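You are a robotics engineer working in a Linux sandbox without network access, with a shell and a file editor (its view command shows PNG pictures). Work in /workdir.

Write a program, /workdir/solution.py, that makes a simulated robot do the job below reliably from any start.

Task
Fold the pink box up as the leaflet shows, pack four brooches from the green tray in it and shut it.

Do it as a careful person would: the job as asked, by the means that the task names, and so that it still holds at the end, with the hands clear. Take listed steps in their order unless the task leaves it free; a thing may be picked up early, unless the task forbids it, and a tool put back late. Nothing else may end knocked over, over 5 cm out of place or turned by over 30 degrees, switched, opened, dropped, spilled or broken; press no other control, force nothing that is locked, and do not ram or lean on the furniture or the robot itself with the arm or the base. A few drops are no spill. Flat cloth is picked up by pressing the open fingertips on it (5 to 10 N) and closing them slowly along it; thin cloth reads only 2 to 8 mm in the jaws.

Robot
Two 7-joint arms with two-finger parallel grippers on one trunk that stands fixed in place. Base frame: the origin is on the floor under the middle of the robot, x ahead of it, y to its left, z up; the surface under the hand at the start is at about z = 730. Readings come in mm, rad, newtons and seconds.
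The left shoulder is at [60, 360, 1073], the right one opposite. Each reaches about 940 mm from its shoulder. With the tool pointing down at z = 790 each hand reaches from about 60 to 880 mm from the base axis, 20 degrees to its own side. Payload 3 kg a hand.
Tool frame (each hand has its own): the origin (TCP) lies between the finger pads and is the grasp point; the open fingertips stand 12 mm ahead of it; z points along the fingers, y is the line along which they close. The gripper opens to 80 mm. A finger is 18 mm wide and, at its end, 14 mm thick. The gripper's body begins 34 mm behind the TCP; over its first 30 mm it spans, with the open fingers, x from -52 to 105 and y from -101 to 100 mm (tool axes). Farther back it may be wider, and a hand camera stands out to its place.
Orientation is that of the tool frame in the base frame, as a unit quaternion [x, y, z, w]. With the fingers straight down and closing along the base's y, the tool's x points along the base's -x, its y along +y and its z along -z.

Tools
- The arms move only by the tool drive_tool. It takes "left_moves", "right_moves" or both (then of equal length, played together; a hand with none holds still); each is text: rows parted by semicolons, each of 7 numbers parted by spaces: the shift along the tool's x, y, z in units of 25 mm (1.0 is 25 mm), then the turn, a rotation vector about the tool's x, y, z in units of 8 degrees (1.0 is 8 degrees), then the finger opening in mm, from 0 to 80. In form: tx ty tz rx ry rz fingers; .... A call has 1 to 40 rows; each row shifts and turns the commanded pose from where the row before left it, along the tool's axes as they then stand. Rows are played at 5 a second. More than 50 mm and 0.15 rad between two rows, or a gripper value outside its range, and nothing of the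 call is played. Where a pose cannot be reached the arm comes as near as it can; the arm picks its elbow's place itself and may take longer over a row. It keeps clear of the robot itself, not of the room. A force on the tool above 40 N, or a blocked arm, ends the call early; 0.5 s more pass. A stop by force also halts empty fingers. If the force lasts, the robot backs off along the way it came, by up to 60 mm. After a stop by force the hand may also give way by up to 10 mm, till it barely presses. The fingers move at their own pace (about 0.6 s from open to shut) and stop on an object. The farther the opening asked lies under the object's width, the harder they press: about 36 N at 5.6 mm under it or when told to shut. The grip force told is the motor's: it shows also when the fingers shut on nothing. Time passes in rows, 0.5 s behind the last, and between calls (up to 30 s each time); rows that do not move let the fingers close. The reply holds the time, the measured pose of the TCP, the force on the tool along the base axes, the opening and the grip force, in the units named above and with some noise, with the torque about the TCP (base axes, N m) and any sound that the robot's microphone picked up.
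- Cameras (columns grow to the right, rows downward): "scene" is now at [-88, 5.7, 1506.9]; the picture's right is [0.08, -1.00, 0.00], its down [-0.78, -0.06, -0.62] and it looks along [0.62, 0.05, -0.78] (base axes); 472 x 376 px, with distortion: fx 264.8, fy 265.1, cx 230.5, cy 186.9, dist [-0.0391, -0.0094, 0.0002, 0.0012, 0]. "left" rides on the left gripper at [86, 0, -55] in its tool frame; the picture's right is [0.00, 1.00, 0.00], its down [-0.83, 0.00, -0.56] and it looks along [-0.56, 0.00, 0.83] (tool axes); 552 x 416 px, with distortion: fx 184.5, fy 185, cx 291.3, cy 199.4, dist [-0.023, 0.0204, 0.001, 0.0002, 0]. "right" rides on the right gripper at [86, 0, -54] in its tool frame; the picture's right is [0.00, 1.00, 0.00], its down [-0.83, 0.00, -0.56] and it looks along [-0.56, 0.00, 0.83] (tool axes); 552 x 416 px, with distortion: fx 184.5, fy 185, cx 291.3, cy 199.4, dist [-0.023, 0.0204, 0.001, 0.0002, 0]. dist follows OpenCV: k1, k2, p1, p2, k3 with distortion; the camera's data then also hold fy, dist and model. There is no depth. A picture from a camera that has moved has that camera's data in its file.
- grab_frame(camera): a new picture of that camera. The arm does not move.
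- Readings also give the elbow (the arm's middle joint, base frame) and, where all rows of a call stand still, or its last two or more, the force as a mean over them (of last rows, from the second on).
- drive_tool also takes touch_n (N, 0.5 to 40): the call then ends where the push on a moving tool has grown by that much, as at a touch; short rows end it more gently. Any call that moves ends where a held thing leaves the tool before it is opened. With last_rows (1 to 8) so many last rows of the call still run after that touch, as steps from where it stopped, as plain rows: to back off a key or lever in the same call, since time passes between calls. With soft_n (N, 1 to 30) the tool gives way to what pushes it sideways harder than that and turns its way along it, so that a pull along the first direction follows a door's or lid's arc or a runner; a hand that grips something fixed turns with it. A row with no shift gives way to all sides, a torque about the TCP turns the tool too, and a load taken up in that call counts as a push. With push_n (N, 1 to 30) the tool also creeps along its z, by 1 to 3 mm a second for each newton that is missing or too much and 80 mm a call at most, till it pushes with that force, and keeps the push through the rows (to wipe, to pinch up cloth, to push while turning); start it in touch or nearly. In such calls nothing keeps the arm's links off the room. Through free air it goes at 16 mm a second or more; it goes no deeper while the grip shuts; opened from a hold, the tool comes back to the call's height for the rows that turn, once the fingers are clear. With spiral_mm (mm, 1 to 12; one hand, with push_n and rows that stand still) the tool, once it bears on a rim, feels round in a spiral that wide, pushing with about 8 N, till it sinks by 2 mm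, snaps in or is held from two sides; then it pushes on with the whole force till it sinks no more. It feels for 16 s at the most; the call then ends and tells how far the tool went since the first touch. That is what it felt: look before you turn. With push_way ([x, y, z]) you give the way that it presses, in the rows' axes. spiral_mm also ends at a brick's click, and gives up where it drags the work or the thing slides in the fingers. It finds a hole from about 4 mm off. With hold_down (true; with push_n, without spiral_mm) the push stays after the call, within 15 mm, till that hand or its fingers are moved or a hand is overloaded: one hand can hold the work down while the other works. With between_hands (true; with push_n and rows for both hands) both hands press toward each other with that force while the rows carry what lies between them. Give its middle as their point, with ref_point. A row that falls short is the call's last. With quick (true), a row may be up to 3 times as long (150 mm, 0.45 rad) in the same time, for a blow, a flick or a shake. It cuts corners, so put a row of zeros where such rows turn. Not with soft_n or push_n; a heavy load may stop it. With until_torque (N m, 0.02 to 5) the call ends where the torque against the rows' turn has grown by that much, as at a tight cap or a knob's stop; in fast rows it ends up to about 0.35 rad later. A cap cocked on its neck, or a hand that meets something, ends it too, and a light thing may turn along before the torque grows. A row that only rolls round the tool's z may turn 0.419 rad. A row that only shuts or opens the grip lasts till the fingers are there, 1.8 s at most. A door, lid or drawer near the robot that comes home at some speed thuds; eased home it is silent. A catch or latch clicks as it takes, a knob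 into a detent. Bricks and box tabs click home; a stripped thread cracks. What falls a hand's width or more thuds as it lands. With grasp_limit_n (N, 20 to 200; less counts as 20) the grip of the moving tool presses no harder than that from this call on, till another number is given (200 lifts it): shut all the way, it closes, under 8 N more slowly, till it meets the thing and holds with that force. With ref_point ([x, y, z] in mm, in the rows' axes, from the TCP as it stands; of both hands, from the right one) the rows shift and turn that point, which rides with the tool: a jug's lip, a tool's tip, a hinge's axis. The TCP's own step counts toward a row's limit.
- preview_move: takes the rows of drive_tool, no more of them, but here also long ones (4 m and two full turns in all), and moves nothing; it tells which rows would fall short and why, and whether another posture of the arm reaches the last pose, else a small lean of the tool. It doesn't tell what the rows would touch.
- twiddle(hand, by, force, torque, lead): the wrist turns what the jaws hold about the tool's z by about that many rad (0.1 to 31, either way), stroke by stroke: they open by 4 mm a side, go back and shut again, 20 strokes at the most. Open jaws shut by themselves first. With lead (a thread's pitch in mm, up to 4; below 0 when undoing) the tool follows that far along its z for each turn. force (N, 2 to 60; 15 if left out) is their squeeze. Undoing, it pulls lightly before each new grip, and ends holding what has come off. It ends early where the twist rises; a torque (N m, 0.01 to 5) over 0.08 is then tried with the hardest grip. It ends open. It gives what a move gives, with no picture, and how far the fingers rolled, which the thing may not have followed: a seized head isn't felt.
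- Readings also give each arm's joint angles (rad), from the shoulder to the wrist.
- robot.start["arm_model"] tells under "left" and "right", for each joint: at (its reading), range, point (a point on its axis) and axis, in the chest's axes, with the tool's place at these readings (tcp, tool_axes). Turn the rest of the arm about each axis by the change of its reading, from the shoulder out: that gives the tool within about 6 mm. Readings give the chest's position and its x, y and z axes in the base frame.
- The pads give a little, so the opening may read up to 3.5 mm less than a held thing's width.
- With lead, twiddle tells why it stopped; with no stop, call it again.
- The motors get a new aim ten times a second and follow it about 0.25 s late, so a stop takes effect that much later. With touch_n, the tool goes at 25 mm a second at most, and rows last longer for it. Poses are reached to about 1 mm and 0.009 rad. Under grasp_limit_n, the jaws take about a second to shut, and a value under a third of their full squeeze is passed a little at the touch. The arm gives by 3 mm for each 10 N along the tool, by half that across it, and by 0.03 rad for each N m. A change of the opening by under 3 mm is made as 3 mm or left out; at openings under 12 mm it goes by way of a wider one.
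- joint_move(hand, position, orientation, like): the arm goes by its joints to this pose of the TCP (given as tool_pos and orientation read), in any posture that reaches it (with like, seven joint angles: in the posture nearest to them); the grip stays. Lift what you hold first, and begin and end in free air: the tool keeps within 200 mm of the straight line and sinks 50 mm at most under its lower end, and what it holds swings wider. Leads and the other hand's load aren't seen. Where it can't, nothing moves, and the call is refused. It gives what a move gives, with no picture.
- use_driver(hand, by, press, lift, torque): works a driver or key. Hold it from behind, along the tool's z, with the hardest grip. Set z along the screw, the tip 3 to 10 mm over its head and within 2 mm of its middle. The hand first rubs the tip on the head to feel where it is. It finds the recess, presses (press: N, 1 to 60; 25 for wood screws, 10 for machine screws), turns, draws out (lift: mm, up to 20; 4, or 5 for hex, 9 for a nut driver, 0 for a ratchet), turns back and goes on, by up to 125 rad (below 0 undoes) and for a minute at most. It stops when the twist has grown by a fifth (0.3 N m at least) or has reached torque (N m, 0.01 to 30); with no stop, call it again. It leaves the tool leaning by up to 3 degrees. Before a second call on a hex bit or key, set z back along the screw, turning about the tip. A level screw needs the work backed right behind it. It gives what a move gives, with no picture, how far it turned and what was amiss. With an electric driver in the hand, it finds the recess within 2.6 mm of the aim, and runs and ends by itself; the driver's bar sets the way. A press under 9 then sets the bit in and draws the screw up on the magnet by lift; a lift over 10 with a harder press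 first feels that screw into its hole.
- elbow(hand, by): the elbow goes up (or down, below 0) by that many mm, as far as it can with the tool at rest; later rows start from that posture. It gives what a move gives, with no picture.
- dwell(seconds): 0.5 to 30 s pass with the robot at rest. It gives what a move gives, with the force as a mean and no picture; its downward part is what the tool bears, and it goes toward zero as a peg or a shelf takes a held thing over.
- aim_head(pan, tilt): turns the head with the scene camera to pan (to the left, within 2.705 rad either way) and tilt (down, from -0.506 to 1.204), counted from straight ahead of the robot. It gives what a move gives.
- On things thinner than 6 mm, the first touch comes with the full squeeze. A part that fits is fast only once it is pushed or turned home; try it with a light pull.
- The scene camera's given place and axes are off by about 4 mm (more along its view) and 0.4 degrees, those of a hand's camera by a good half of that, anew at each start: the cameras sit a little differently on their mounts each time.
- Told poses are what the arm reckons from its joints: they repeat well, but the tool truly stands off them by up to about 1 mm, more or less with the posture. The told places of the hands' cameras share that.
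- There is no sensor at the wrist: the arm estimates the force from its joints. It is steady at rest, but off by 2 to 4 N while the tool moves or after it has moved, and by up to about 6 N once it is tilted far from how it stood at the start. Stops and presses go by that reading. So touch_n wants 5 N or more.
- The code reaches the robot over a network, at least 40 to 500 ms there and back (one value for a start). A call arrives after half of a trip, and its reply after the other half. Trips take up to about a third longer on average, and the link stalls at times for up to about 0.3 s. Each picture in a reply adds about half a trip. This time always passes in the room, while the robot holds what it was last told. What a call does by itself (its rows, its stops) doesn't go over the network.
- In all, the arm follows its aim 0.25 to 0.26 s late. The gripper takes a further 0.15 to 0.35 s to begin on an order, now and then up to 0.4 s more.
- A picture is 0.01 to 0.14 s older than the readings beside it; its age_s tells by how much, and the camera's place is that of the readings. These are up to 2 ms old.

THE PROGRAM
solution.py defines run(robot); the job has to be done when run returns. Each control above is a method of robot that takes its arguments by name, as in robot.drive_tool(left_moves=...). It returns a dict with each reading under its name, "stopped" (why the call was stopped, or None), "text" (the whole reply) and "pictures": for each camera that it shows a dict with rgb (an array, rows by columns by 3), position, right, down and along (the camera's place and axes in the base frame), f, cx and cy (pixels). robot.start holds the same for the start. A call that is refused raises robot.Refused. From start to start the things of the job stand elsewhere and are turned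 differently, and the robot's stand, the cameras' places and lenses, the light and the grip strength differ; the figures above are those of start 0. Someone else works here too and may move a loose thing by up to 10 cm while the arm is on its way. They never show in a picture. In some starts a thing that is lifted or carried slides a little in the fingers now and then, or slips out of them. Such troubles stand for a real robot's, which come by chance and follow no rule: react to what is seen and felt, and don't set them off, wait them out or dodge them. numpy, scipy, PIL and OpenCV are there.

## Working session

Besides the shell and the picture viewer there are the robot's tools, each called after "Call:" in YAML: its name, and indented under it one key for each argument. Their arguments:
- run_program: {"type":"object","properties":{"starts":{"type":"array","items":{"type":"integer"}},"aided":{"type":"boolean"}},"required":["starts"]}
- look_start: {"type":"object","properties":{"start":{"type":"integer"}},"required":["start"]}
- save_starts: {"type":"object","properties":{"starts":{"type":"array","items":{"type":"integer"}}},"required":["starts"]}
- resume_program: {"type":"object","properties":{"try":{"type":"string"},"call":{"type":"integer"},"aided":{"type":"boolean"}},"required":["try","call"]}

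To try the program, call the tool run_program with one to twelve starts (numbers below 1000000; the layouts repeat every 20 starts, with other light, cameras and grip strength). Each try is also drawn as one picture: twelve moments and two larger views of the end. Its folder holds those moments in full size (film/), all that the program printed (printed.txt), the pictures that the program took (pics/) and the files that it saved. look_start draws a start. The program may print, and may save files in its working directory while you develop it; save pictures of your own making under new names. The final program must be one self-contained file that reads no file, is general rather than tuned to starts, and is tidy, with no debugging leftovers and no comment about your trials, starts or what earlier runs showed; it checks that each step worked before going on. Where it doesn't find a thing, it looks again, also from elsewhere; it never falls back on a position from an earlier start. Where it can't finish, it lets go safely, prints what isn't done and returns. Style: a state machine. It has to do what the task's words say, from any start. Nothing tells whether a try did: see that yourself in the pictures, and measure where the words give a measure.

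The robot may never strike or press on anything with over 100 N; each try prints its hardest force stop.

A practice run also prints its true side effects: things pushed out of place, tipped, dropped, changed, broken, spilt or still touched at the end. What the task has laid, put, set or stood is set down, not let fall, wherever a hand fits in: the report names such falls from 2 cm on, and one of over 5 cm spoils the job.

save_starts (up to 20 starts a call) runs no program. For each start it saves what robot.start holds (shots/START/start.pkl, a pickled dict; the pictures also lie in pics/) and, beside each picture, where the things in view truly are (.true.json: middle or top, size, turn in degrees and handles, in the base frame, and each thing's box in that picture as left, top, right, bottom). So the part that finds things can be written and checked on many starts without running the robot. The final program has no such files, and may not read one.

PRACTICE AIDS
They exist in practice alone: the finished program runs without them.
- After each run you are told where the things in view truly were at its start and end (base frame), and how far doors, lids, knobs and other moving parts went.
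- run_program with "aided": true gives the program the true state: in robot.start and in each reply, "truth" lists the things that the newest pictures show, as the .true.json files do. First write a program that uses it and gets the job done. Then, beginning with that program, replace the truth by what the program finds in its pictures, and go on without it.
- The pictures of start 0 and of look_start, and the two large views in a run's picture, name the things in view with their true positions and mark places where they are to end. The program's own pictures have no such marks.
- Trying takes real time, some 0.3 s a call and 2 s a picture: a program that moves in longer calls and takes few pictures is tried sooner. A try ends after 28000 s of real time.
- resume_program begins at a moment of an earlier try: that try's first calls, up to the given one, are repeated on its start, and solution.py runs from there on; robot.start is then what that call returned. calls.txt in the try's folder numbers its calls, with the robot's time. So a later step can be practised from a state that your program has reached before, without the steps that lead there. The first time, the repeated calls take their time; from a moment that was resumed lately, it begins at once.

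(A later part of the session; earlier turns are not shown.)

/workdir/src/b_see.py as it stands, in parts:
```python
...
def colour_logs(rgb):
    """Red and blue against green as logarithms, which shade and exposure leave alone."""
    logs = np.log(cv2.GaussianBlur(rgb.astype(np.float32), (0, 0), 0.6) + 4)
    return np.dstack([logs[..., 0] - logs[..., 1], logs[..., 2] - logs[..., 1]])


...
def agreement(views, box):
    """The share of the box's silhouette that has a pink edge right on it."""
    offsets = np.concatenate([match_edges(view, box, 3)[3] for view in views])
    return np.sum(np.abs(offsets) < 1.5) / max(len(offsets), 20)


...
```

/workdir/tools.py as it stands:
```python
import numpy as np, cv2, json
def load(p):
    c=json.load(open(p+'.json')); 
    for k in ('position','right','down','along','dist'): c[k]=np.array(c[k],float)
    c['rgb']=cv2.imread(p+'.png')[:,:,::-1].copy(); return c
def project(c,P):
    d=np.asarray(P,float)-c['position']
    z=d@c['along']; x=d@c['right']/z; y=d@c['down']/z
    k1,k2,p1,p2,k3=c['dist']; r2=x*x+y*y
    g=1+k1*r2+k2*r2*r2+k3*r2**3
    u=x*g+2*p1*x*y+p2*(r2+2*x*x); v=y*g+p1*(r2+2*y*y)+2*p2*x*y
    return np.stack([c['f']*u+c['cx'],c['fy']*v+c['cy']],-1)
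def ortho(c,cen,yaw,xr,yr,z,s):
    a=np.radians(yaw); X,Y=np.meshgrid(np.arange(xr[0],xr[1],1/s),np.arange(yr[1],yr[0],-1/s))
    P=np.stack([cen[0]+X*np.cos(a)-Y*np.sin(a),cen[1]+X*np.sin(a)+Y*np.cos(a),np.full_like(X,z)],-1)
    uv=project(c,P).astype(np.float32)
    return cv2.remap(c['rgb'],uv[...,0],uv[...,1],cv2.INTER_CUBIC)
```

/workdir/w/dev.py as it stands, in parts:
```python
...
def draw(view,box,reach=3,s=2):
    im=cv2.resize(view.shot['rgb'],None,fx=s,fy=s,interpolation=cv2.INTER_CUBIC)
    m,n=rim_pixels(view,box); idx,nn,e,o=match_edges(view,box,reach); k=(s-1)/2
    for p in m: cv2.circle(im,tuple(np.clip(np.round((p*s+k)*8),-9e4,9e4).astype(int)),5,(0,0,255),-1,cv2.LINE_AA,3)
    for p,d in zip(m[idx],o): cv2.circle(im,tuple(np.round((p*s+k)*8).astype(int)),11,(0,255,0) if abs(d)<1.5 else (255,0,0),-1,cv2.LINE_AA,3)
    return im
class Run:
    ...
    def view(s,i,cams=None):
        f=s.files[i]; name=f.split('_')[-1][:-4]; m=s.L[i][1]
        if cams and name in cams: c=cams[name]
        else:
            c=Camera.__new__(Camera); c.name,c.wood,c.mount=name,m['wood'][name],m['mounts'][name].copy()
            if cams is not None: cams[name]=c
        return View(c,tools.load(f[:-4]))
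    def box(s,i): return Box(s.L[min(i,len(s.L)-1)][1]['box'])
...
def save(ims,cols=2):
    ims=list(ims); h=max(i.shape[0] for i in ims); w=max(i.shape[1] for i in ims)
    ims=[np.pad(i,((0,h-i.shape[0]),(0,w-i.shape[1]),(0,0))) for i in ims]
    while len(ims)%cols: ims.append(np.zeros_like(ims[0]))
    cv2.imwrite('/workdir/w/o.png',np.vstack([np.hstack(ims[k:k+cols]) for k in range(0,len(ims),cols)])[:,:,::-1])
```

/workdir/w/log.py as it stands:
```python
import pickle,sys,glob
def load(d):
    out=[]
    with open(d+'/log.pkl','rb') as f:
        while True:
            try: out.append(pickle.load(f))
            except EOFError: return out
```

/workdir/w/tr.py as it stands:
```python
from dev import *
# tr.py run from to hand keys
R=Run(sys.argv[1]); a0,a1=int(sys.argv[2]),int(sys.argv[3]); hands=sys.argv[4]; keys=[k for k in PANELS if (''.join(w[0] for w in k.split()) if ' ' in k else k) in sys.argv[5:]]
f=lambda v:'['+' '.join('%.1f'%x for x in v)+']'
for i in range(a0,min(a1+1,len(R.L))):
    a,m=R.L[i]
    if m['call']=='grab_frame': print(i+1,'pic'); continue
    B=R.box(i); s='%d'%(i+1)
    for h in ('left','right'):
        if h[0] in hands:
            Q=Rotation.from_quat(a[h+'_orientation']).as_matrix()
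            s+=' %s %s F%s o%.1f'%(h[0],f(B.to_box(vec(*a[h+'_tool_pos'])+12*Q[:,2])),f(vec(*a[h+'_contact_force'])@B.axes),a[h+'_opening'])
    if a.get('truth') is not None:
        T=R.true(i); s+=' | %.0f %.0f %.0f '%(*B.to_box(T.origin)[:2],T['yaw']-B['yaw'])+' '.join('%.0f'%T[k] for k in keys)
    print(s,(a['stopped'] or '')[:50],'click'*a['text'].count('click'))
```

View /workdir/w/o.png

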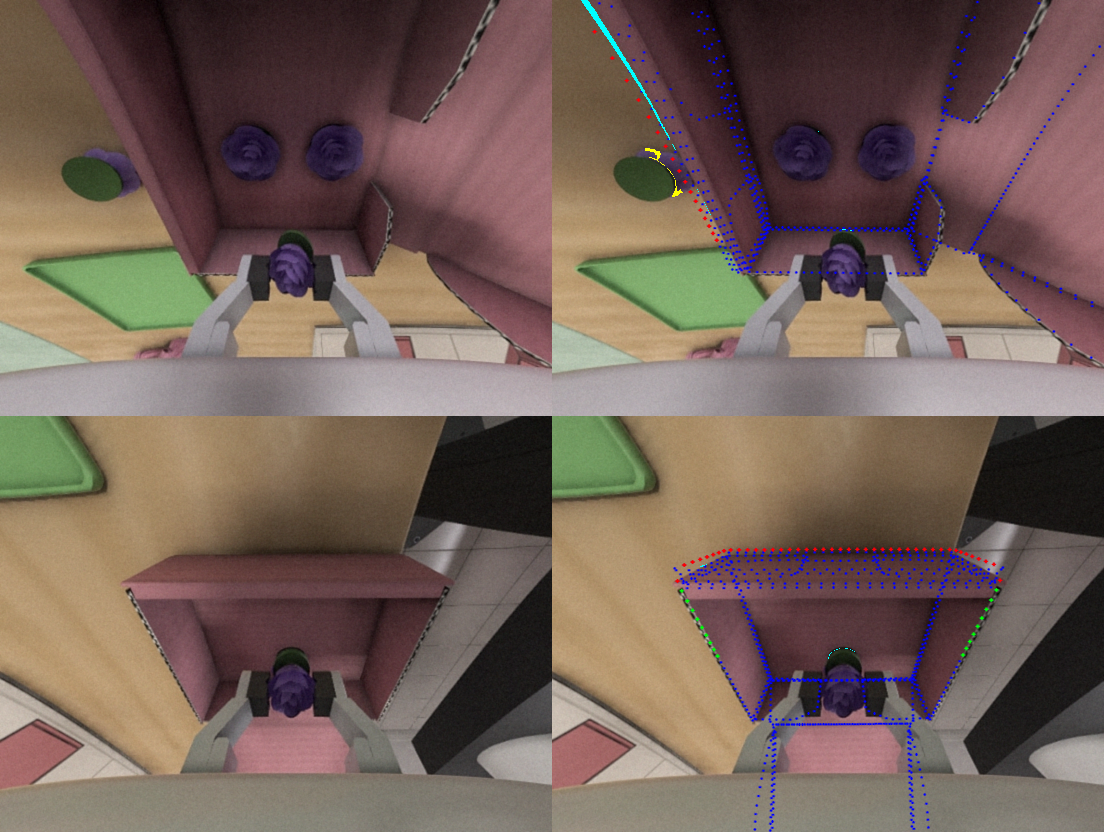

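```bash
cd /workdir/w; echo S1; python3 tr.py 059_start1 158 208 r fw wt iw fs ns ffe nfe | grep -v pic; echo S17; python3 tr.py 059_start17 144 176 r fw wt iw fs ns ffe nfe | grep -v pic; echo S14;  python3 tr.py 059_start14 141 157 r fw wt iw fs ns ffe nfe | grep -v pic
```

```text
S1
159 r [42.0 -188.9 1.7] F[1.9 -1.9 1.4] o0.0 | 1 -0 0 0 -0 0 83 0 75 78 74  
160 r [42.7 -175.3 36.1] F[-0.4 -2.9 -2.1] o0.0 | 0 -0 0 14 11 10 89 0 75 78 74  
161 r [43.0 -111.5 83.4] F[-0.9 -3.8 1.6] o0.0 | 0 1 0 51 33 11 90 0 87 78 76  
162 r [42.7 -85.5 76.1] F[1.9 -2.7 3.4] o0.0 | 0 1 0 54 60 12 90 0 87 78 77  
163 r [43.2 -55.1 46.8] F[2.0 0.5 4.9] o37.5 | 0 1 0 90 78 11 90 0 90 87 109  
164 r [43.1 -55.6 45.8] F[1.7 -0.9 4.8] o37.5 | 0 1 0 89 81 11 89 0 90 88 108  
165 r [43.2 -54.1 33.7] F[3.2 -1.6 6.0] o37.2 | 0 1 0 91 98 17 90 0 90 90 93  
166 r [43.1 -57.2 18.0] F[0.8 -0.9 4.6] o31.1 | 0 -0 0 90 98 48 90 0 90 90 90  
167 r [42.9 -67.7 17.2] F[0.1 -2.1 7.0] o9.0 | 0 1 0 90 71 109 88 0 90 88 90  
168 r [42.7 -68.4 73.9] F[1.3 -0.8 -0.7] o40.0 | 0 -4 0 51 51 56 80 0 80 80 80  
169 r [42.8 -63.3 64.0] F[0.3 1.3 11.2] o0.0 | 0 -4 0 54 47 61 80 0 83 80 83  
170 r [42.7 -62.9 53.1] F[-1.8 -2.0 21.2] o0.0 | 0 -4 0 52 49 74 90 0 89 90 89  
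171 r [42.8 -62.3 53.0] F[-4.1 -3.3 28.8] o0.0 | 0 -4 0 53 44 79 90 0 94 90 94  
172 r [42.2 -66.6 109.0] F[0.9 -0.8 -0.9] o0.0 | 1 -6 0 50 50 56 79 0 80 90 79  
173 r [-18.7 -200.8 159.4] F[1.9 -0.8 0.0] o0.0 | 1 -6 0 50 50 56 79 0 80 90 79  
174 r [-18.7 -200.3 159.4] F[1.2 -0.4 -0.2] o0.0 | 1 -6 0 50 50 56 79 0 80 90 79  
177 r [42.5 -87.1 92.8] F[0.8 -0.1 -0.2] o62.2 | 0 0 -0 50 50 56 79 0 80 80 79  
179 r [42.2 -87.0 53.3] F[-0.5 -1.6 1.7] o62.2 | 0 0 -0 50 50 56 79 0 80 80 79  
180 r [42.2 -86.8 53.2] F[0.1 -0.9 0.8] o62.2 | 0 0 -0 50 50 56 90 0 87 80 79  
181 r [42.4 -55.8 45.7] F[1.9 -0.6 2.5] o38.6 | -1 0 -0 89 42 58 90 0 90 83 97  
182 r [42.5 -55.7 44.7] F[1.1 -0.1 1.2] o38.6 | -1 2 -0 86 45 59 82 0 89 83 93  
183 r [42.8 -54.1 33.8] F[0.1 0.6 3.9] o38.9 | -1 2 -0 88 41 83 83 0 89 83 89  
184 r [43.0 -56.4 25.2] F[-3.0 -2.6 16.3] o31.9 | 0 1 -0 89 41 101 85 0 90 85 90  
185 r [43.0 -67.3 18.9] F[2.5 1.3 6.0] o9.0 | -1 0 -0 90 66 114 88 0 90 88 90  
186 r [42.0 -69.0 74.5] F[1.0 -0.4 -0.7] o39.8 | -0 -5 -0 52 50 60 82 0 81 82 81  
187 r [42.0 -63.9 62.1] F[-0.8 0.1 8.6] o0.0 | -0 -5 -0 54 47 63 82 0 84 82 84  
188 r [42.3 -62.3 52.9] F[-2.0 1.5 18.2] o0.0 | 1 -5 -0 54 46 76 90 0 88 90 88  
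189 r [42.2 -61.9 52.5] F[-4.0 -1.6 25.7] o0.0 | 1 -5 -0 55 42 80 90 0 90 90 90  
190 r [42.1 -66.6 108.9] F[1.5 -0.5 0.0] o0.0 | -0 -9 -0 51 47 61 80 0 80 90 80  
191 r [-20.0 -200.9 159.1] F[1.6 -0.0 0.5] o0.0 | -0 -9 -0 51 47 61 80 0 80 90 80  
192 r [-20.0 -200.8 158.9] F[0.6 -0.2 -0.1] o0.0 | -0 -9 -0 51 47 61 80 0 80 90 80  
195 r [42.1 -86.3 92.5] F[0.4 -1.1 -0.9] o62.2 | -0 -1 0 51 47 61 80 0 80 81 80  
197 r [42.1 -87.5 53.0] F[0.9 -0.3 -0.6] o62.2 | -0 -1 0 51 47 61 80 0 80 81 80  
198 r [42.1 -87.4 53.1] F[1.0 0.0 -0.6] o62.2 | 1 -1 0 50 47 61 90 0 87 81 79  
199 r [43.5 -55.1 57.8] F[-1.2 -4.1 22.3] o38.1 | 0 0 0 88 43 54 90 0 90 82 92  
200 r [43.6 -55.1 57.8] F[-2.6 -3.8 22.6] o38.1 | 0 1 0 88 43 54 84 0 90 82 91  
201 r [42.2 -55.9 32.3] F[0.4 0.6 1.8] o38.9 | 0 3 0 85 51 79 86 0 89 86 89  
202 r [42.2 -59.5 16.2] F[0.4 -0.6 1.1] o30.5 | 1 -1 0 88 68 84 87 0 89 87 89  
203 r [42.7 -68.7 14.7] F[0.8 -0.4 0.1] o9.0 | 2 -1 0 90 72 108 88 0 90 88 90  
204 r [42.7 -69.1 75.0] F[1.2 -0.2 -0.9] o40.0 | 2 -2 0 90 72 106 88 0 90 88 90  
205 r [42.1 -67.7 58.3] F[0.0 -1.0 -0.2] o0.0 | 2 -2 0 90 72 106 88 0 90 88 90  
206 r [43.0 -65.6 52.9] F[-3.3 -4.2 19.1] o0.0 | 2 -2 0 91 85 94 89 0 91 89 91  clickclick
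207 r [42.1 -67.4 109.6] F[1.6 0.1 -1.4] o0.0 | 2 -2 0 89 85 94 89 0 90 89 90  
208 r [-19.6 -201.8 159.3] F[0.7 0.3 -1.0] o0.0 | 2 -2 0 89 85 94 89 0 90 89 90  
209 r [-19.5 -201.5 158.8] F[0.9 -0.3 -0.3] o0.0 | 2 -2 0 89 85 94 89 0 90 89 90  
S17
145 r [42.2 -111.3 84.0] F[-0.1 -3.3 2.2] o0.0 | 1 2 0 56 24 10 90 0 88 77 77  
146 r [41.4 -84.9 77.4] F[0.6 -1.8 1.5] o0.0 | 1 2 0 79 18 6 90 0 89 77 86  
147 r [42.6 -54.8 47.7] F[0.2 -2.4 5.7] o39.5 | 1 2 0 91 74 12 90 0 90 85 110  
148 r [42.4 -54.5 47.5] F[0.5 -1.5 4.8] o39.5 | 1 3 0 90 76 10 90 0 90 86 110  
149 r [42.7 -53.4 34.9] F[1.2 0.4 5.7] o36.9 | 1 3 0 90 98 16 90 0 90 90 93  
150 r [42.5 -56.9 17.7] F[1.9 0.2 3.5] o31.2 | 1 -0 0 90 98 48 90 0 90 90 90  
151 r [42.8 -66.5 17.4] F[-0.1 -0.6 4.3] o20.5 | 1 -4 0 89 91 70 89 0 90 89 90  
152 r [42.5 -61.2 14.3] F[0.6 -2.3 7.5] o18.2 | 1 2 0 90 80 86 89 0 90 89 90  
153 r [41.7 -67.0 11.6] F[0.8 0.4 1.6] o9.1 | -0 1 0 90 71 110 88 0 90 88 90  
154 r [41.7 -67.2 76.2] F[2.0 -0.8 0.2] o39.9 | 1 -6 0 52 52 56 82 0 81 82 81  
155 r [41.9 -64.1 62.5] F[2.2 0.1 7.9] o0.0 | 1 -6 0 53 49 61 82 0 82 82 82  
156 r [41.7 -61.8 52.5] F[-1.8 1.2 17.2] o0.0 | 1 -7 0 54 47 75 90 0 88 90 88  
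157 r [41.7 -61.5 52.1] F[-4.3 -1.3 24.6] o0.0 | 1 -7 0 56 42 80 90 0 89 90 89  
158 r [41.6 -65.7 110.3] F[2.0 -0.4 0.2] o0.0 | 1 -10 0 51 50 57 82 0 81 90 80  
159 r [-20.3 -199.4 159.8] F[0.5 -0.6 -1.4] o0.0 | 1 -10 0 51 50 57 82 0 81 90 80  
160 r [-20.6 -199.4 159.7] F[0.4 -1.2 -0.5] o0.0 | 1 -10 0 51 50 57 82 0 81 90 80  
163 r [41.7 -86.2 93.9] F[-0.5 -0.0 -0.1] o62.3 | -1 -1 0 51 50 57 82 0 81 90 80  
165 r [42.3 -87.2 52.4] F[-0.6 -1.1 -0.9] o62.3 | -1 -1 0 51 50 57 82 0 81 90 80  
166 r [42.4 -87.2 52.5] F[-0.3 -1.3 -0.7] o62.3 | 0 -1 0 51 50 57 90 0 87 90 80  
167 r [43.2 -55.7 56.8] F[-4.3 -4.2 25.2] o37.6 | 1 1 0 87 43 50 90 0 90 81 91  
168 r [43.4 -56.0 56.8] F[-4.6 -4.7 26.0] o37.6 | 1 1 0 86 43 50 85 0 89 81 90  
169 r [42.5 -55.6 31.3] F[0.4 0.5 1.1] o38.8 | 1 2 0 85 55 74 87 0 89 87 89  
170 r [42.1 -58.6 15.4] F[0.0 -1.1 1.9] o29.6 | 1 0 0 88 71 82 88 0 89 88 89  
171 r [42.5 -67.9 15.0] F[-0.5 1.5 3.5] o9.1 | 1 -1 0 90 74 106 88 0 90 88 90  
172 r [42.6 -68.6 74.1] F[1.2 0.0 -0.1] o40.3 | 1 -2 0 90 75 104 88 0 90 88 90  
173 r [42.5 -66.6 57.2] F[1.0 -1.2 -0.6] o0.0 | 1 -2 0 90 75 104 88 0 90 88 90  
174 r [42.8 -65.5 52.1] F[-5.9 -5.1 21.0] o0.0 | 1 -2 0 91 86 93 89 0 91 89 91  clickclick
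175 r [41.7 -67.1 108.3] F[0.4 0.0 -1.0] o0.0 | 1 -2 0 89 88 92 89 0 90 89 90  
176 r [-19.9 -200.7 158.7] F[-0.3 -0.5 0.1] o0.0 | 1 -2 0 89 88 92 89 0 90 89 90  
177 r [-19.7 -200.6 158.8] F[0.4 -1.3 -0.9] o0.0 | 1 -2 0 89 88 92 89 0 90 89 90  
S14
142 r [42.4 -110.9 83.5] F[0.1 -3.0 1.0] o0.0 | 2 1 -0 49 37 11 90 0 87 77 75  
143 r [42.1 -85.3 76.3] F[2.4 -3.9 1.9] o0.0 | 1 2 -0 53 61 12 90 0 87 77 76  
144 r [42.8 -54.0 48.5] F[3.7 -0.2 6.6] o38.1 | 1 2 -0 90 74 11 90 0 90 85 112  
145 r [42.6 -54.8 47.4] F[2.5 -0.8 5.4] o38.1 | 1 2 -0 90 77 11 88 0 90 86 112  
146 r [42.7 -54.2 34.5] F[3.3 -0.1 5.8] o37.7 | 1 1 -0 91 98 16 90 0 90 92 95  
147 r [42.8 -57.5 17.9] F[2.1 0.8 5.4] o31.8 | 1 -0 -0 90 98 47 90 0 90 92 92  
148 r [41.9 -67.1 17.2] F[2.2 3.1 4.5] o20.0 | -1 -4 -0 89 89 74 89 0 90 89 90  
149 r [42.5 -61.5 12.9] F[0.4 1.2 6.8] o22.2 | -0 1 -0 89 89 73 89 0 90 89 90  
150 r [42.9 -66.4 13.1] F[0.6 0.9 4.7] o16.6 | 0 -2 -0 89 76 92 88 0 90 88 90  
151 r [41.9 -61.9 9.6] F[1.0 -1.5 0.4] o22.6 | -0 -0 -0 88 80 84 88 0 90 88 90  
152 r [42.0 -67.9 9.5] F[-1.1 1.2 6.0] o9.2 | -0 1 -0 90 73 107 88 0 90 88 90  
153 r [42.5 -68.7 74.4] F[1.2 -0.8 -1.6] o40.0 | -0 -0 -0 90 76 103 88 0 90 88 90  
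154 r [42.0 -65.8 58.1] F[2.8 -2.4 -0.2] o0.0 | -0 -0 -0 90 76 103 88 0 90 88 90  
155 r [42.1 -64.7 52.5] F[-3.5 -6.5 21.6] o0.0 | 1 -0 -0 91 86 94 89 0 91 89 91  clickclick
156 r [42.3 -66.6 108.9] F[2.1 0.8 0.0] o0.0 | 1 1 -0 89 87 92 89 0 90 89 90  
157 r [-20.0 -200.4 159.3] F[1.8 0.2 -0.5] o0.0 | 1 1 -0 89 87 92 89 0 90 89 90  
158 r [-20.1 -200.1 159.4] F[1.3 -0.6 -0.2] o0.0 | 1 1 -0 89 87 92 89 0 90 89 90  
```

```bash
cd /workdir/w; python3 tr.py 059_start1 66 72 lr fs ffe fbe| grep -v pic;  python3 tr.py 059_start1 91 96 lr ns nfe nbe | grep -v pic; python3 tr.py 059_start13 74 80 lr ns nfe nbe | grep -v pic; python3 tr.py 059_start17 46 56 lr fs ffe fbe | grep -v pic;  python3 tr.py 059_start1 10 50 lr | grep -v pic | grep -v ' 1[56][09]\.[0-9]\] F' ; cd ..; python3 w/arm.py runs/059_start1 22 | cut -c1-150;  python3 w/arm.py runs/059_start14 22 | cut -c1-150
```

```text
67 l [143.7 47.3 8.2] F[-0.1 -1.1 0.8] o0.0 r [-27.4 -40.6 6.6] F[-2.1 -2.9 19.1] o0.0 | 0 4 0 22 0 0  
68 l [111.4 47.1 37.4] F[5.2 -0.7 0.8] o0.0 r [-27.4 -40.4 6.6] F[-1.6 -2.6 19.3] o0.0 | -1 4 1 71 0 0  
69 l [57.5 46.7 25.1] F[3.6 -4.1 20.9] o0.0 r [-27.6 -39.4 6.6] F[-1.5 -0.1 18.3] o0.0 | -2 5 1 148 -28 -28  
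70 l [120.2 46.0 93.5] F[-1.4 -1.1 1.9] o0.0 r [-27.5 -39.4 6.5] F[-1.4 -0.6 18.7] o0.0 | -2 5 1 76 -13 -13  
71 l [120.4 46.0 93.7] F[-1.1 -1.6 2.0] o0.0 r [-28.6 -42.6 108.5] F[0.9 -0.1 -1.4] o0.0 | -2 4 1 76 -13 -13  
72 l [120.4 46.2 93.7] F[-0.7 -0.8 1.9] o0.0 r [-20.7 -200.3 159.9] F[2.3 0.9 -1.7] o0.0 | -2 4 1 76 -13 -13  
73 l [-0.3 49.4 209.6] F[-0.9 -0.5 1.6] o0.0 r [-20.8 -200.4 159.9] F[1.2 -0.1 -1.1] o0.0 | -2 4 1 76 -13 -13  
92 l [-140.5 47.3 7.5] F[-2.1 -1.3 2.5] o0.0 r [31.8 -40.7 6.8] F[2.6 -1.9 17.3] o0.0 | 4 2 -1 21 0 1  
93 l [-109.3 47.5 38.2] F[-7.7 0.9 5.3] o0.0 r [31.8 -40.7 6.8] F[3.0 -1.4 17.2] o0.0 | 4 2 -1 68 0 1  
94 l [-53.3 47.2 22.8] F[-9.1 -4.1 19.9] o0.0 r [31.9 -40.4 6.9] F[3.9 -0.2 16.6] o0.0 | 5 3 -2 149 -34 -34  
95 l [-117.0 46.8 94.2] F[0.4 -0.9 1.3] o0.0 r [31.9 -40.3 6.9] F[3.3 -1.0 16.6] o0.0 | 5 3 -2 77 -19 -19  
96 l [-116.6 46.8 93.8] F[0.6 -0.8 1.3] o0.0 r [28.7 -41.2 108.5] F[0.4 0.1 -0.4] o0.0 | 3 2 -2 77 -19 -19  
97 l [-116.7 46.8 93.9] F[-0.2 -0.8 1.0] o0.0 r [-19.6 -198.9 160.9] F[2.4 0.1 -0.2] o0.0 | 3 2 -2 77 -19 -19  
75 l [-137.7 47.9 8.0] F[0.3 -1.1 0.7] o0.0 r [32.2 -41.0 6.6] F[0.5 -2.7 14.4] o0.0 | 6 3 -2 21 0 1  
76 l [-107.2 47.3 38.5] F[-6.2 -0.3 3.8] o0.0 r [32.2 -40.9 6.6] F[0.8 -2.3 14.3] o0.0 | 6 3 -2 67 0 1  
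77 l [-50.9 47.4 22.9] F[-7.8 -2.2 20.2] o0.0 r [32.3 -40.2 6.7] F[2.1 -0.4 13.4] o0.0 | 7 4 -3 149 -32 -32  
78 l [-114.8 47.4 94.5] F[-0.5 -0.7 -0.3] o0.0 r [32.2 -40.2 6.7] F[1.1 -0.3 13.1] o0.0 | 7 4 -3 80 -27 -27  
79 l [-114.3 47.3 94.5] F[-0.5 -0.4 -0.2] o0.0 r [28.4 -41.5 107.8] F[-0.9 -1.4 -3.3] o0.0 | 6 3 -3 80 -27 -27  
80 l [-114.5 47.3 94.6] F[-1.3 -0.3 -0.5] o0.0 r [-20.1 -199.7 160.4] F[-2.0 -2.0 -1.9] o0.0 | 6 3 -3 80 -27 -27  
81 l [0.7 50.6 210.6] F[-1.1 -2.3 -0.6] o0.0 r [-19.6 -200.1 160.3] F[-0.6 -0.7 -2.5] o0.0 | 6 3 -3 80 -27 -27  
47 l [162.4 46.2 84.5] F[0.3 1.5 0.1] o0.0 r [-21.1 -199.9 159.8] F[0.2 -0.7 -1.4] o0.0 | -0 2 -0 76 -11 -11  
49 l [162.7 46.4 84.5] F[1.4 0.8 -1.1] o0.0 r [-28.5 -42.6 15.8] F[0.3 -0.3 0.4] o0.0 | -0 2 -0 76 -11 -11  
50 l [162.4 46.4 84.8] F[1.1 1.3 -1.5] o0.0 r [-27.6 -42.2 5.6] F[-5.0 -5.5 21.8] o0.0 | -0 2 -0 76 -11 -11  
51 l [144.9 47.0 11.2] F[2.3 0.9 5.7] o0.0 r [-27.5 -42.0 5.7] F[-4.5 -4.5 21.4] o0.0 | 1 2 -0 86 -11 -11  
52 l [111.5 47.2 38.0] F[0.8 2.3 -1.1] o0.0 r [-27.3 -41.9 5.7] F[-4.1 -5.0 21.0] o0.0 | 1 2 -0 76 -10 -11  
53 l [58.0 47.0 25.2] F[4.7 -0.1 15.8] o0.0 r [-27.2 -41.5 5.7] F[-3.7 -3.7 21.1] o0.0 | 1 2 -0 150 -36 -36  
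54 l [120.2 46.4 94.3] F[-1.4 1.6 -1.9] o0.0 r [-27.1 -41.4 5.7] F[-3.4 -3.6 20.7] o0.0 | 1 2 -0 82 -18 -18  
55 l [120.7 46.4 93.9] F[-0.9 1.1 -1.6] o0.0 r [-28.2 -41.5 108.1] F[0.5 0.5 0.7] o0.0 | -0 2 -0 81 -18 -18  
56 l [120.7 46.5 94.0] F[0.1 2.1 -1.5] o0.0 r [-19.9 -199.5 161.0] F[-1.0 0.1 -0.8] o0.0 | -0 2 -0 81 -18 -18  
57 l [0.2 49.2 210.6] F[0.0 2.8 0.4] o0.0 r [-20.0 -199.4 161.1] F[-0.6 -1.2 -0.8] o0.0 | -0 2 -0 81 -18 -18  
13 l [0.2 181.6 73.4] F[0.6 0.3 2.1] o0.0 r [-0.5 -142.2 73.2] F[-0.5 -0.4 -0.4] o0.0 | 0 2 -1   
15 l [1.1 181.5 15.2] F[-0.5 -0.4 2.5] o0.0 r [-0.8 -141.9 14.2] F[-0.4 -0.6 -0.2] o0.0 | 0 2 -1   
16 l [0.1 180.9 6.6] F[-2.9 -5.3 15.7] o0.0 r [0.7 -141.8 7.1] F[-2.7 -3.0 8.5] o0.0 | 0 2 -1   
17 l [-13.1 180.6 6.9] F[0.6 -1.3 2.8] o10.1 r [-4.1 -143.2 7.6] F[-0.3 0.4 0.9] o0.0 | -7 0 0  stopped in row 4 (left hand): the force on the too 
18 l [4.1 182.2 101.8] F[0.4 -0.9 1.3] o0.0 r [4.3 -140.5 102.8] F[0.4 -0.3 -1.7] o0.0 | 6 3 -1   
23 l [1.2 180.9 73.2] F[-0.7 -1.3 3.4] o0.0 r [0.0 -142.1 73.2] F[-0.1 -0.4 -0.1] o0.0 | 1 1 0   
25 l [0.7 181.5 14.0] F[-0.7 0.5 4.0] o0.0 r [-0.7 -141.3 14.5] F[-0.4 1.5 -0.9] o0.0 | 1 1 0   
26 l [0.3 181.5 6.8] F[-2.5 -0.5 14.1] o0.0 r [0.1 -141.6 7.1] F[-2.0 -0.2 8.9] o0.0 | 1 1 0   
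27 l [-105.9 164.1 6.7] F[-2.4 -1.0 4.1] o0.0 r [-47.4 -155.0 7.4] F[0.9 -0.8 1.0] o0.0 | -56 -11 3  stopped in row 9 (left hand): the force on the too 
28 l [-0.5 181.5 101.5] F[-0.3 -0.8 0.8] o0.0 r [3.6 -141.3 102.5] F[1.2 -0.6 -2.1] o0.0 | 19 1 -6   
33 l [1.3 182.2 74.3] F[-0.3 -0.3 1.6] o0.0 r [-0.2 -141.4 73.3] F[-0.3 0.4 -1.3] o0.0 | 0 1 -0   
35 l [1.3 181.4 14.6] F[-1.0 -1.1 1.4] o0.0 r [-0.1 -140.9 15.1] F[0.2 -0.7 -0.1] o0.0 | 0 1 -0   
36 l [0.1 182.3 6.5] F[-2.6 -3.5 13.9] o0.0 r [0.2 -140.9 7.1] F[-0.5 -0.4 8.9] o0.0 | 0 1 -0   
37 l [-48.8 127.9 7.3] F[0.9 0.0 1.0] o0.0 r [-4.9 -193.0 7.3] F[1.3 -3.7 4.6] o0.0 | -9 -46 3  stopped in row 9 (left hand): the force on the too 
38 l [-0.6 183.6 101.1] F[0.7 -1.6 0.7] o0.0 r [0.3 -140.4 102.2] F[1.1 0.2 -1.2] o0.0 | 17 6 -5   
43 l [0.1 183.4 72.9] F[-0.7 -1.6 1.9] o0.0 r [-0.7 -141.3 73.7] F[1.1 0.7 -0.9] o0.0 | 1 2 -0   
45 l [-0.1 181.8 13.6] F[-0.7 -0.5 2.7] o0.0 r [-1.5 -140.4 14.3] F[1.1 0.2 0.3] o0.0 | 1 2 -0   
46 l [0.1 182.3 6.6] F[-3.9 -3.2 12.9] o0.0 r [0.4 -141.7 7.1] F[-0.9 1.0 8.1] o0.0 | 1 2 -0   
47 l [-29.6 161.4 6.6] F[-1.0 1.6 11.5] o0.0 r [-2.5 -162.1 7.1] F[1.2 2.1 6.3] o0.0 | -5 -15 2   
48 l [-0.4 182.9 98.4] F[-1.4 -0.2 0.7] o0.0 r [0.3 -142.8 97.4] F[0.7 0.0 -0.4] o0.0 | 10 6 -3   
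16 32.6 (272, 'block', 'block') [551. 495. 748.] [494. 166. 748.] stopped in row 4 (left hand): the force on the tool passed i
26 44.9 (272, 'block', 'block') [449. 497. 748.] [444. 163. 748.] stopped in row 9 (left hand): the force on the tool passed i
36 57.7 (273, 'block', 'block') [432. 448. 748.] [433. 114. 748.] stopped in row 9 (left hand): the force on the tool passed i
68 107.9 (21, 'body', 'body') [502. 297. 766.] [411. 206. 748.] 
105 178.7 (16, 'block', 'block') [525. 286. 764.] [527. 203. 758.] 
117 200.7 (18, 'block', 'block') [530. 294. 756.] [521. 210. 764.] 
118 202.1 (17, 'block', 'block') [524. 294. 756.] [522. 210. 765.] 
119 203.8 (18, 'block', 'block') [530. 295. 757.] [521. 210. 764.] 
131 227.5 (16, 'block', 'block') [361. 295. 764.] [354. 211. 757.] 
143 250.2 (18, 'block', 'block') [358. 304. 758.] [357. 219. 764.] 
144 252.2 (16, 'block', 'block') [363. 304. 758.] [357. 219. 764.] 
145 253.9 (17, 'block', 'block') [357. 304. 758.] [357. 219. 764.] 
162 287.8 (14, 'block', 'body') [523. 290. 764.] [480. 192. 788.] 
180 332.9 (14, 'block', 'body') [523. 284. 763.] [480. 185. 787.] 
198 377.4 (19, 'house', 'body') [523. 277. 764.] [481. 177. 799.] 
268 505.8 (19, 'house', 'house') [344. 328. 835.] [443. 269. 848.] 
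285 534.4 (20, 'body', 'block') [475. 408. 775.] [423. 270. 748.] 
71 121.8 (20, 'body', 'body') [413. 180. 782.] [567. 120. 747.] 
75 133.1 (21, 'body', 'body') [478. 212. 764.] [568. 120. 747.] 
87 157.5 (16, 'block', 'block') [619. 205. 764.] [624. 121. 757.] 
99 179.6 (16, 'block', 'block') [623. 213. 757.] [621. 129. 764.] 
100 181.0 (16, 'block', 'block') [618. 213. 757.] [621. 129. 764.] 
101 182.8 (17, 'block', 'block') [623. 214. 758.] [621. 129. 764.] 
113 204.8 (18, 'block', 'block') [456. 200. 764.] [454. 116. 757.] 
125 227.5 (17, 'block', 'block') [452. 208. 758.] [459. 124. 764.] 
126 228.9 (16, 'block', 'block') [458. 208. 758.] [459. 124. 764.] 
127 230.7 (16, 'block', 'block') [452. 208. 758.] [459. 124. 764.] 
143 263.3 (14, 'block', 'body') [620. 208. 764.] [584. 108. 790.] 
234 427.9 (20, 'body', 'block') [570. 385. 775.] [520. 245. 748.] 
```

```bash
cd /workdir/w; python3 - <<'E'
from dev import *
R=Run('059_start13'); print([(i+1,R.L[i][0].get('t')) for i in range(73,80)])
R=Run('059_start1'); print([(i+1,R.L[i][0].get('t')) for i in range(90,97)])
ims=[]
for r,n in (('059_start14',259),('059_start17',58),('059_start17',279)):
    R=Run(r); cams={}; vs=[R.view(n-1,cams),R.view(n,cams)]; b=R.box(n+1)
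    print(r,[agreement([v],b) for v in vs]); ims+=[draw(v,b,s=1) for v in vs]
save(ims)
E
```

```text
[(74, 132.7), (75, 135.3), (76, 137.8), (77, 142.3), (78, 146.6), (79, 148.4), (80, 151.6)]
[(91, 145.6), (92, 148.0), (93, 150.4), (94, 154.9), (95, 158.3), (96, 159.9), (97, 162.9)]
059_start14 [np.float64(0.5314285714285715), np.float64(0.9147286821705426)]
059_start17 [np.float64(0.5185185185185185), np.float64(0.7867647058823529)]
059_start17 [np.float64(0.5180722891566265), np.float64(0.8666666666666667)]
```

View /workdir/w/o.png

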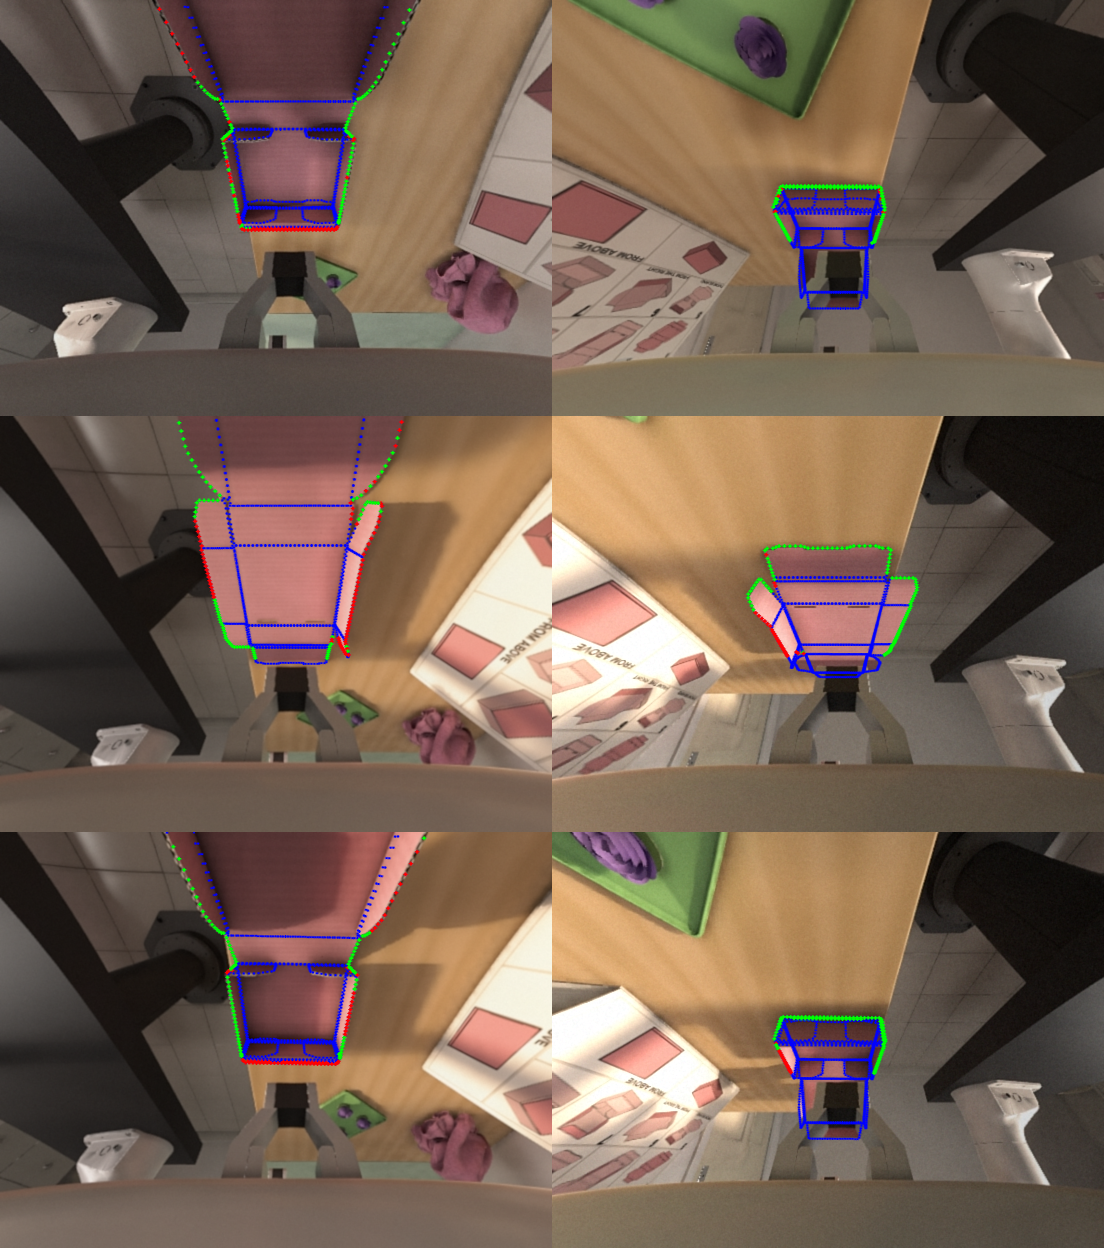

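```bash
cd /workdir/w; python3 - <<'E'
from dev import *
R=Run('059_start17'); cams={}; v=R.view(44,cams); w=R.view(45,cams)
print(v.camera.wood, w.camera.wood)
for x in range(342,372,2): print(x, v.shot['rgb'][170,x], '%.2f'%v.pink[170,x], '|', w.shot['rgb'][205,x-140], '%.2f'%w.pink[205,x-140])
b=R.box(47)
ims=[]
for q,(x0,y0) in ((v,(290,60)),(w,(160,110))):
    ims+=[cv2.resize(q.shot['rgb'][y0:y0+190,x0:x0+120],None,fx=3,fy=3),cv2.resize(np.uint8(np.dstack([q.pink*200]*3))[y0:y0+190,x0:x0+120],None,fx=3,fy=3)]
save(ims,4)
E
```

```text
[ 0.3 -0.4] [ 0.2 -0.3]
342 [239 168 157] 0.74 | [132  99  69] 0.14
344 [241 171 162] 0.71 | [132  98  67] 0.16
346 [242 178 169] 0.61 | [130  94  68] 0.27
348 [244 187 177] 0.50 | [139 101  78] 0.36
350 [243 189 180] 0.46 | [219 174 161] 0.39
352 [241 190 180] 0.42 | [255 205 195] 0.40
354 [243 195 185] 0.37 | [255 206 196] 0.40
356 [201 163 151] 0.32 | [253 203 192] 0.41
358 [99 70 55] 0.39 | [255 207 195] 0.39
360 [112  83  61] 0.21 | [255 199 189] 0.49
362 [113  83  60] 0.19 | [250 190 181] 0.57
364 [113  83  59] 0.16 | [255 199 189] 0.49
366 [115  86  60] 0.11 | [255 203 191] 0.45
368 [116  85  59] 0.15 | [255 196 187] 0.55
370 [118  86  61] 0.17 | [255 190 182] 0.62
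```

View /workdir/w/o.png

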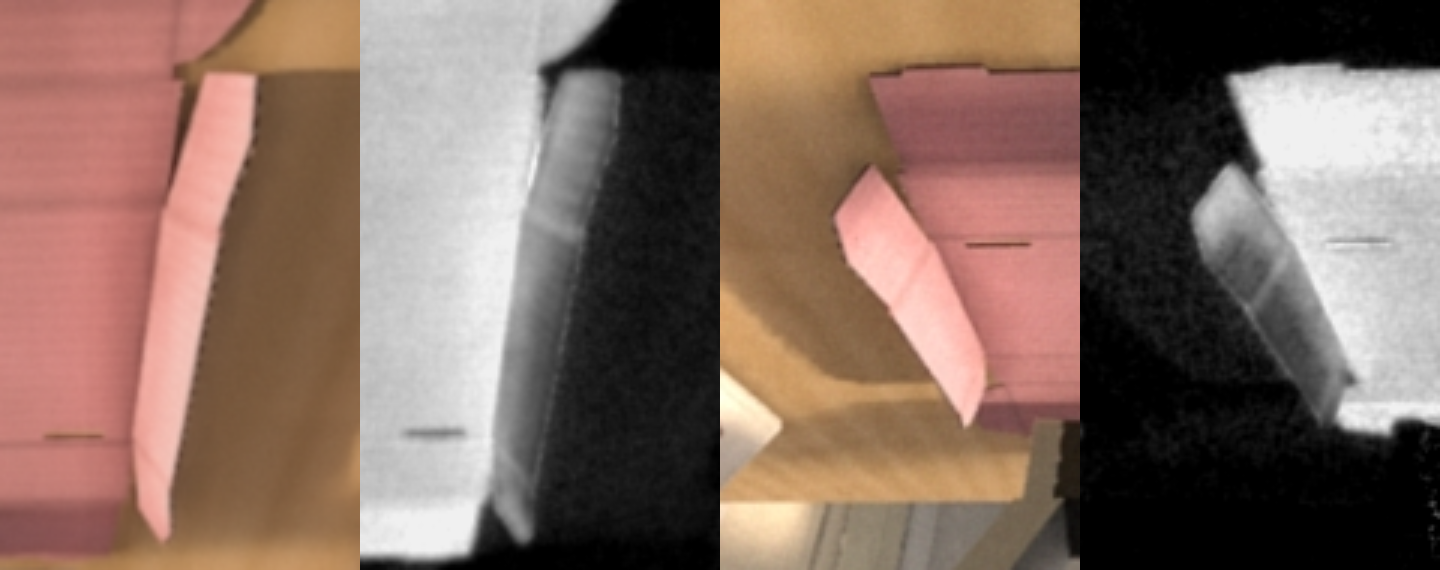

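```bash
cd /workdir/w; python3 - <<'E'
from dev import *
R=Run('059_start1')
np.set_printoptions(precision=2)
def px(v,x,y,tag):
    rgb=v.shot['rgb'][y-2:y+3,x-2:x+3].reshape(-1,3).mean(0); L=(colour_logs(v.shot['rgb'])-v.camera.wood)[y-2:y+3,x-2:x+3].reshape(-1,2)
    print(tag,rgb.round(),L.mean(0),L.std(0))
v=R.view(407); px(v,256,80,'base'); px(v,212,12,'base'); px(v,230,200,'tray'); px(v,275,170,'tray shade'); px(v,330,200,'wood'); px(v,150,50,'wood')
v=R.view(410); px(v,155,120,'base'); px(v,196,163,'base'); px(v,190,240,'tray'); px(v,120,200,'wood')
v=R.view(404); px(v,300,130,'tray'); px(v,240,120,'tray'); px(v,300,30,'wood')
v=R.view(386); px(v,92,178,'base'); px(v,120,290,'tray');px(v,60,100,'wood')
v=R.view(400); px(v,301,237,'base'); px(v,385,245,'tray')
E
```

```text
base [50. 69. 35.] [-0.49 -0.35] [0.01 0.04]
base [49. 67. 36.] [-0.47 -0.29] [0.01 0.03]
tray [127. 169. 108.] [-0.46 -0.15] [0.01 0.01]
tray shade [63. 84. 53.] [-0.45 -0.15] [0.02 0.02]
wood [132. 106.  80.] [0.03 0.01] [0.01 0.02]
wood [131. 107.  80.] [0.02 0.01] [0.01 0.02]
base [61. 77. 48.] [-0.39 -0.16] [0.01 0.02]
base [61. 84. 43.] [-0.49 -0.34] [0.01 0.02]
tray [121. 163. 103.] [-0.47 -0.16] [0.01 0.01]
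wood [182. 154. 116.] [-0.02  0.  ] [0.01 0.01]
tray [72. 96. 61.] [-0.45 -0.14] [0.02 0.02]
tray [ 92. 124.  78.] [-0.47 -0.17] [0.01 0.01]
wood [122.  99.  76.] [0.02 0.03] [0.01 0.01]
base [49. 65. 37.] [-0.44 -0.25] [0.02 0.03]
tray [131. 174. 113.] [-0.46 -0.14] [0.01 0.01]
wood [103.  84.  63.] [0.01 0.  ] [0.01 0.01]
base [70. 91. 50.] [-0.45 -0.26] [0.01 0.01]
tray [125. 165. 102.] [-0.47 -0.17] [0. 0.]
```

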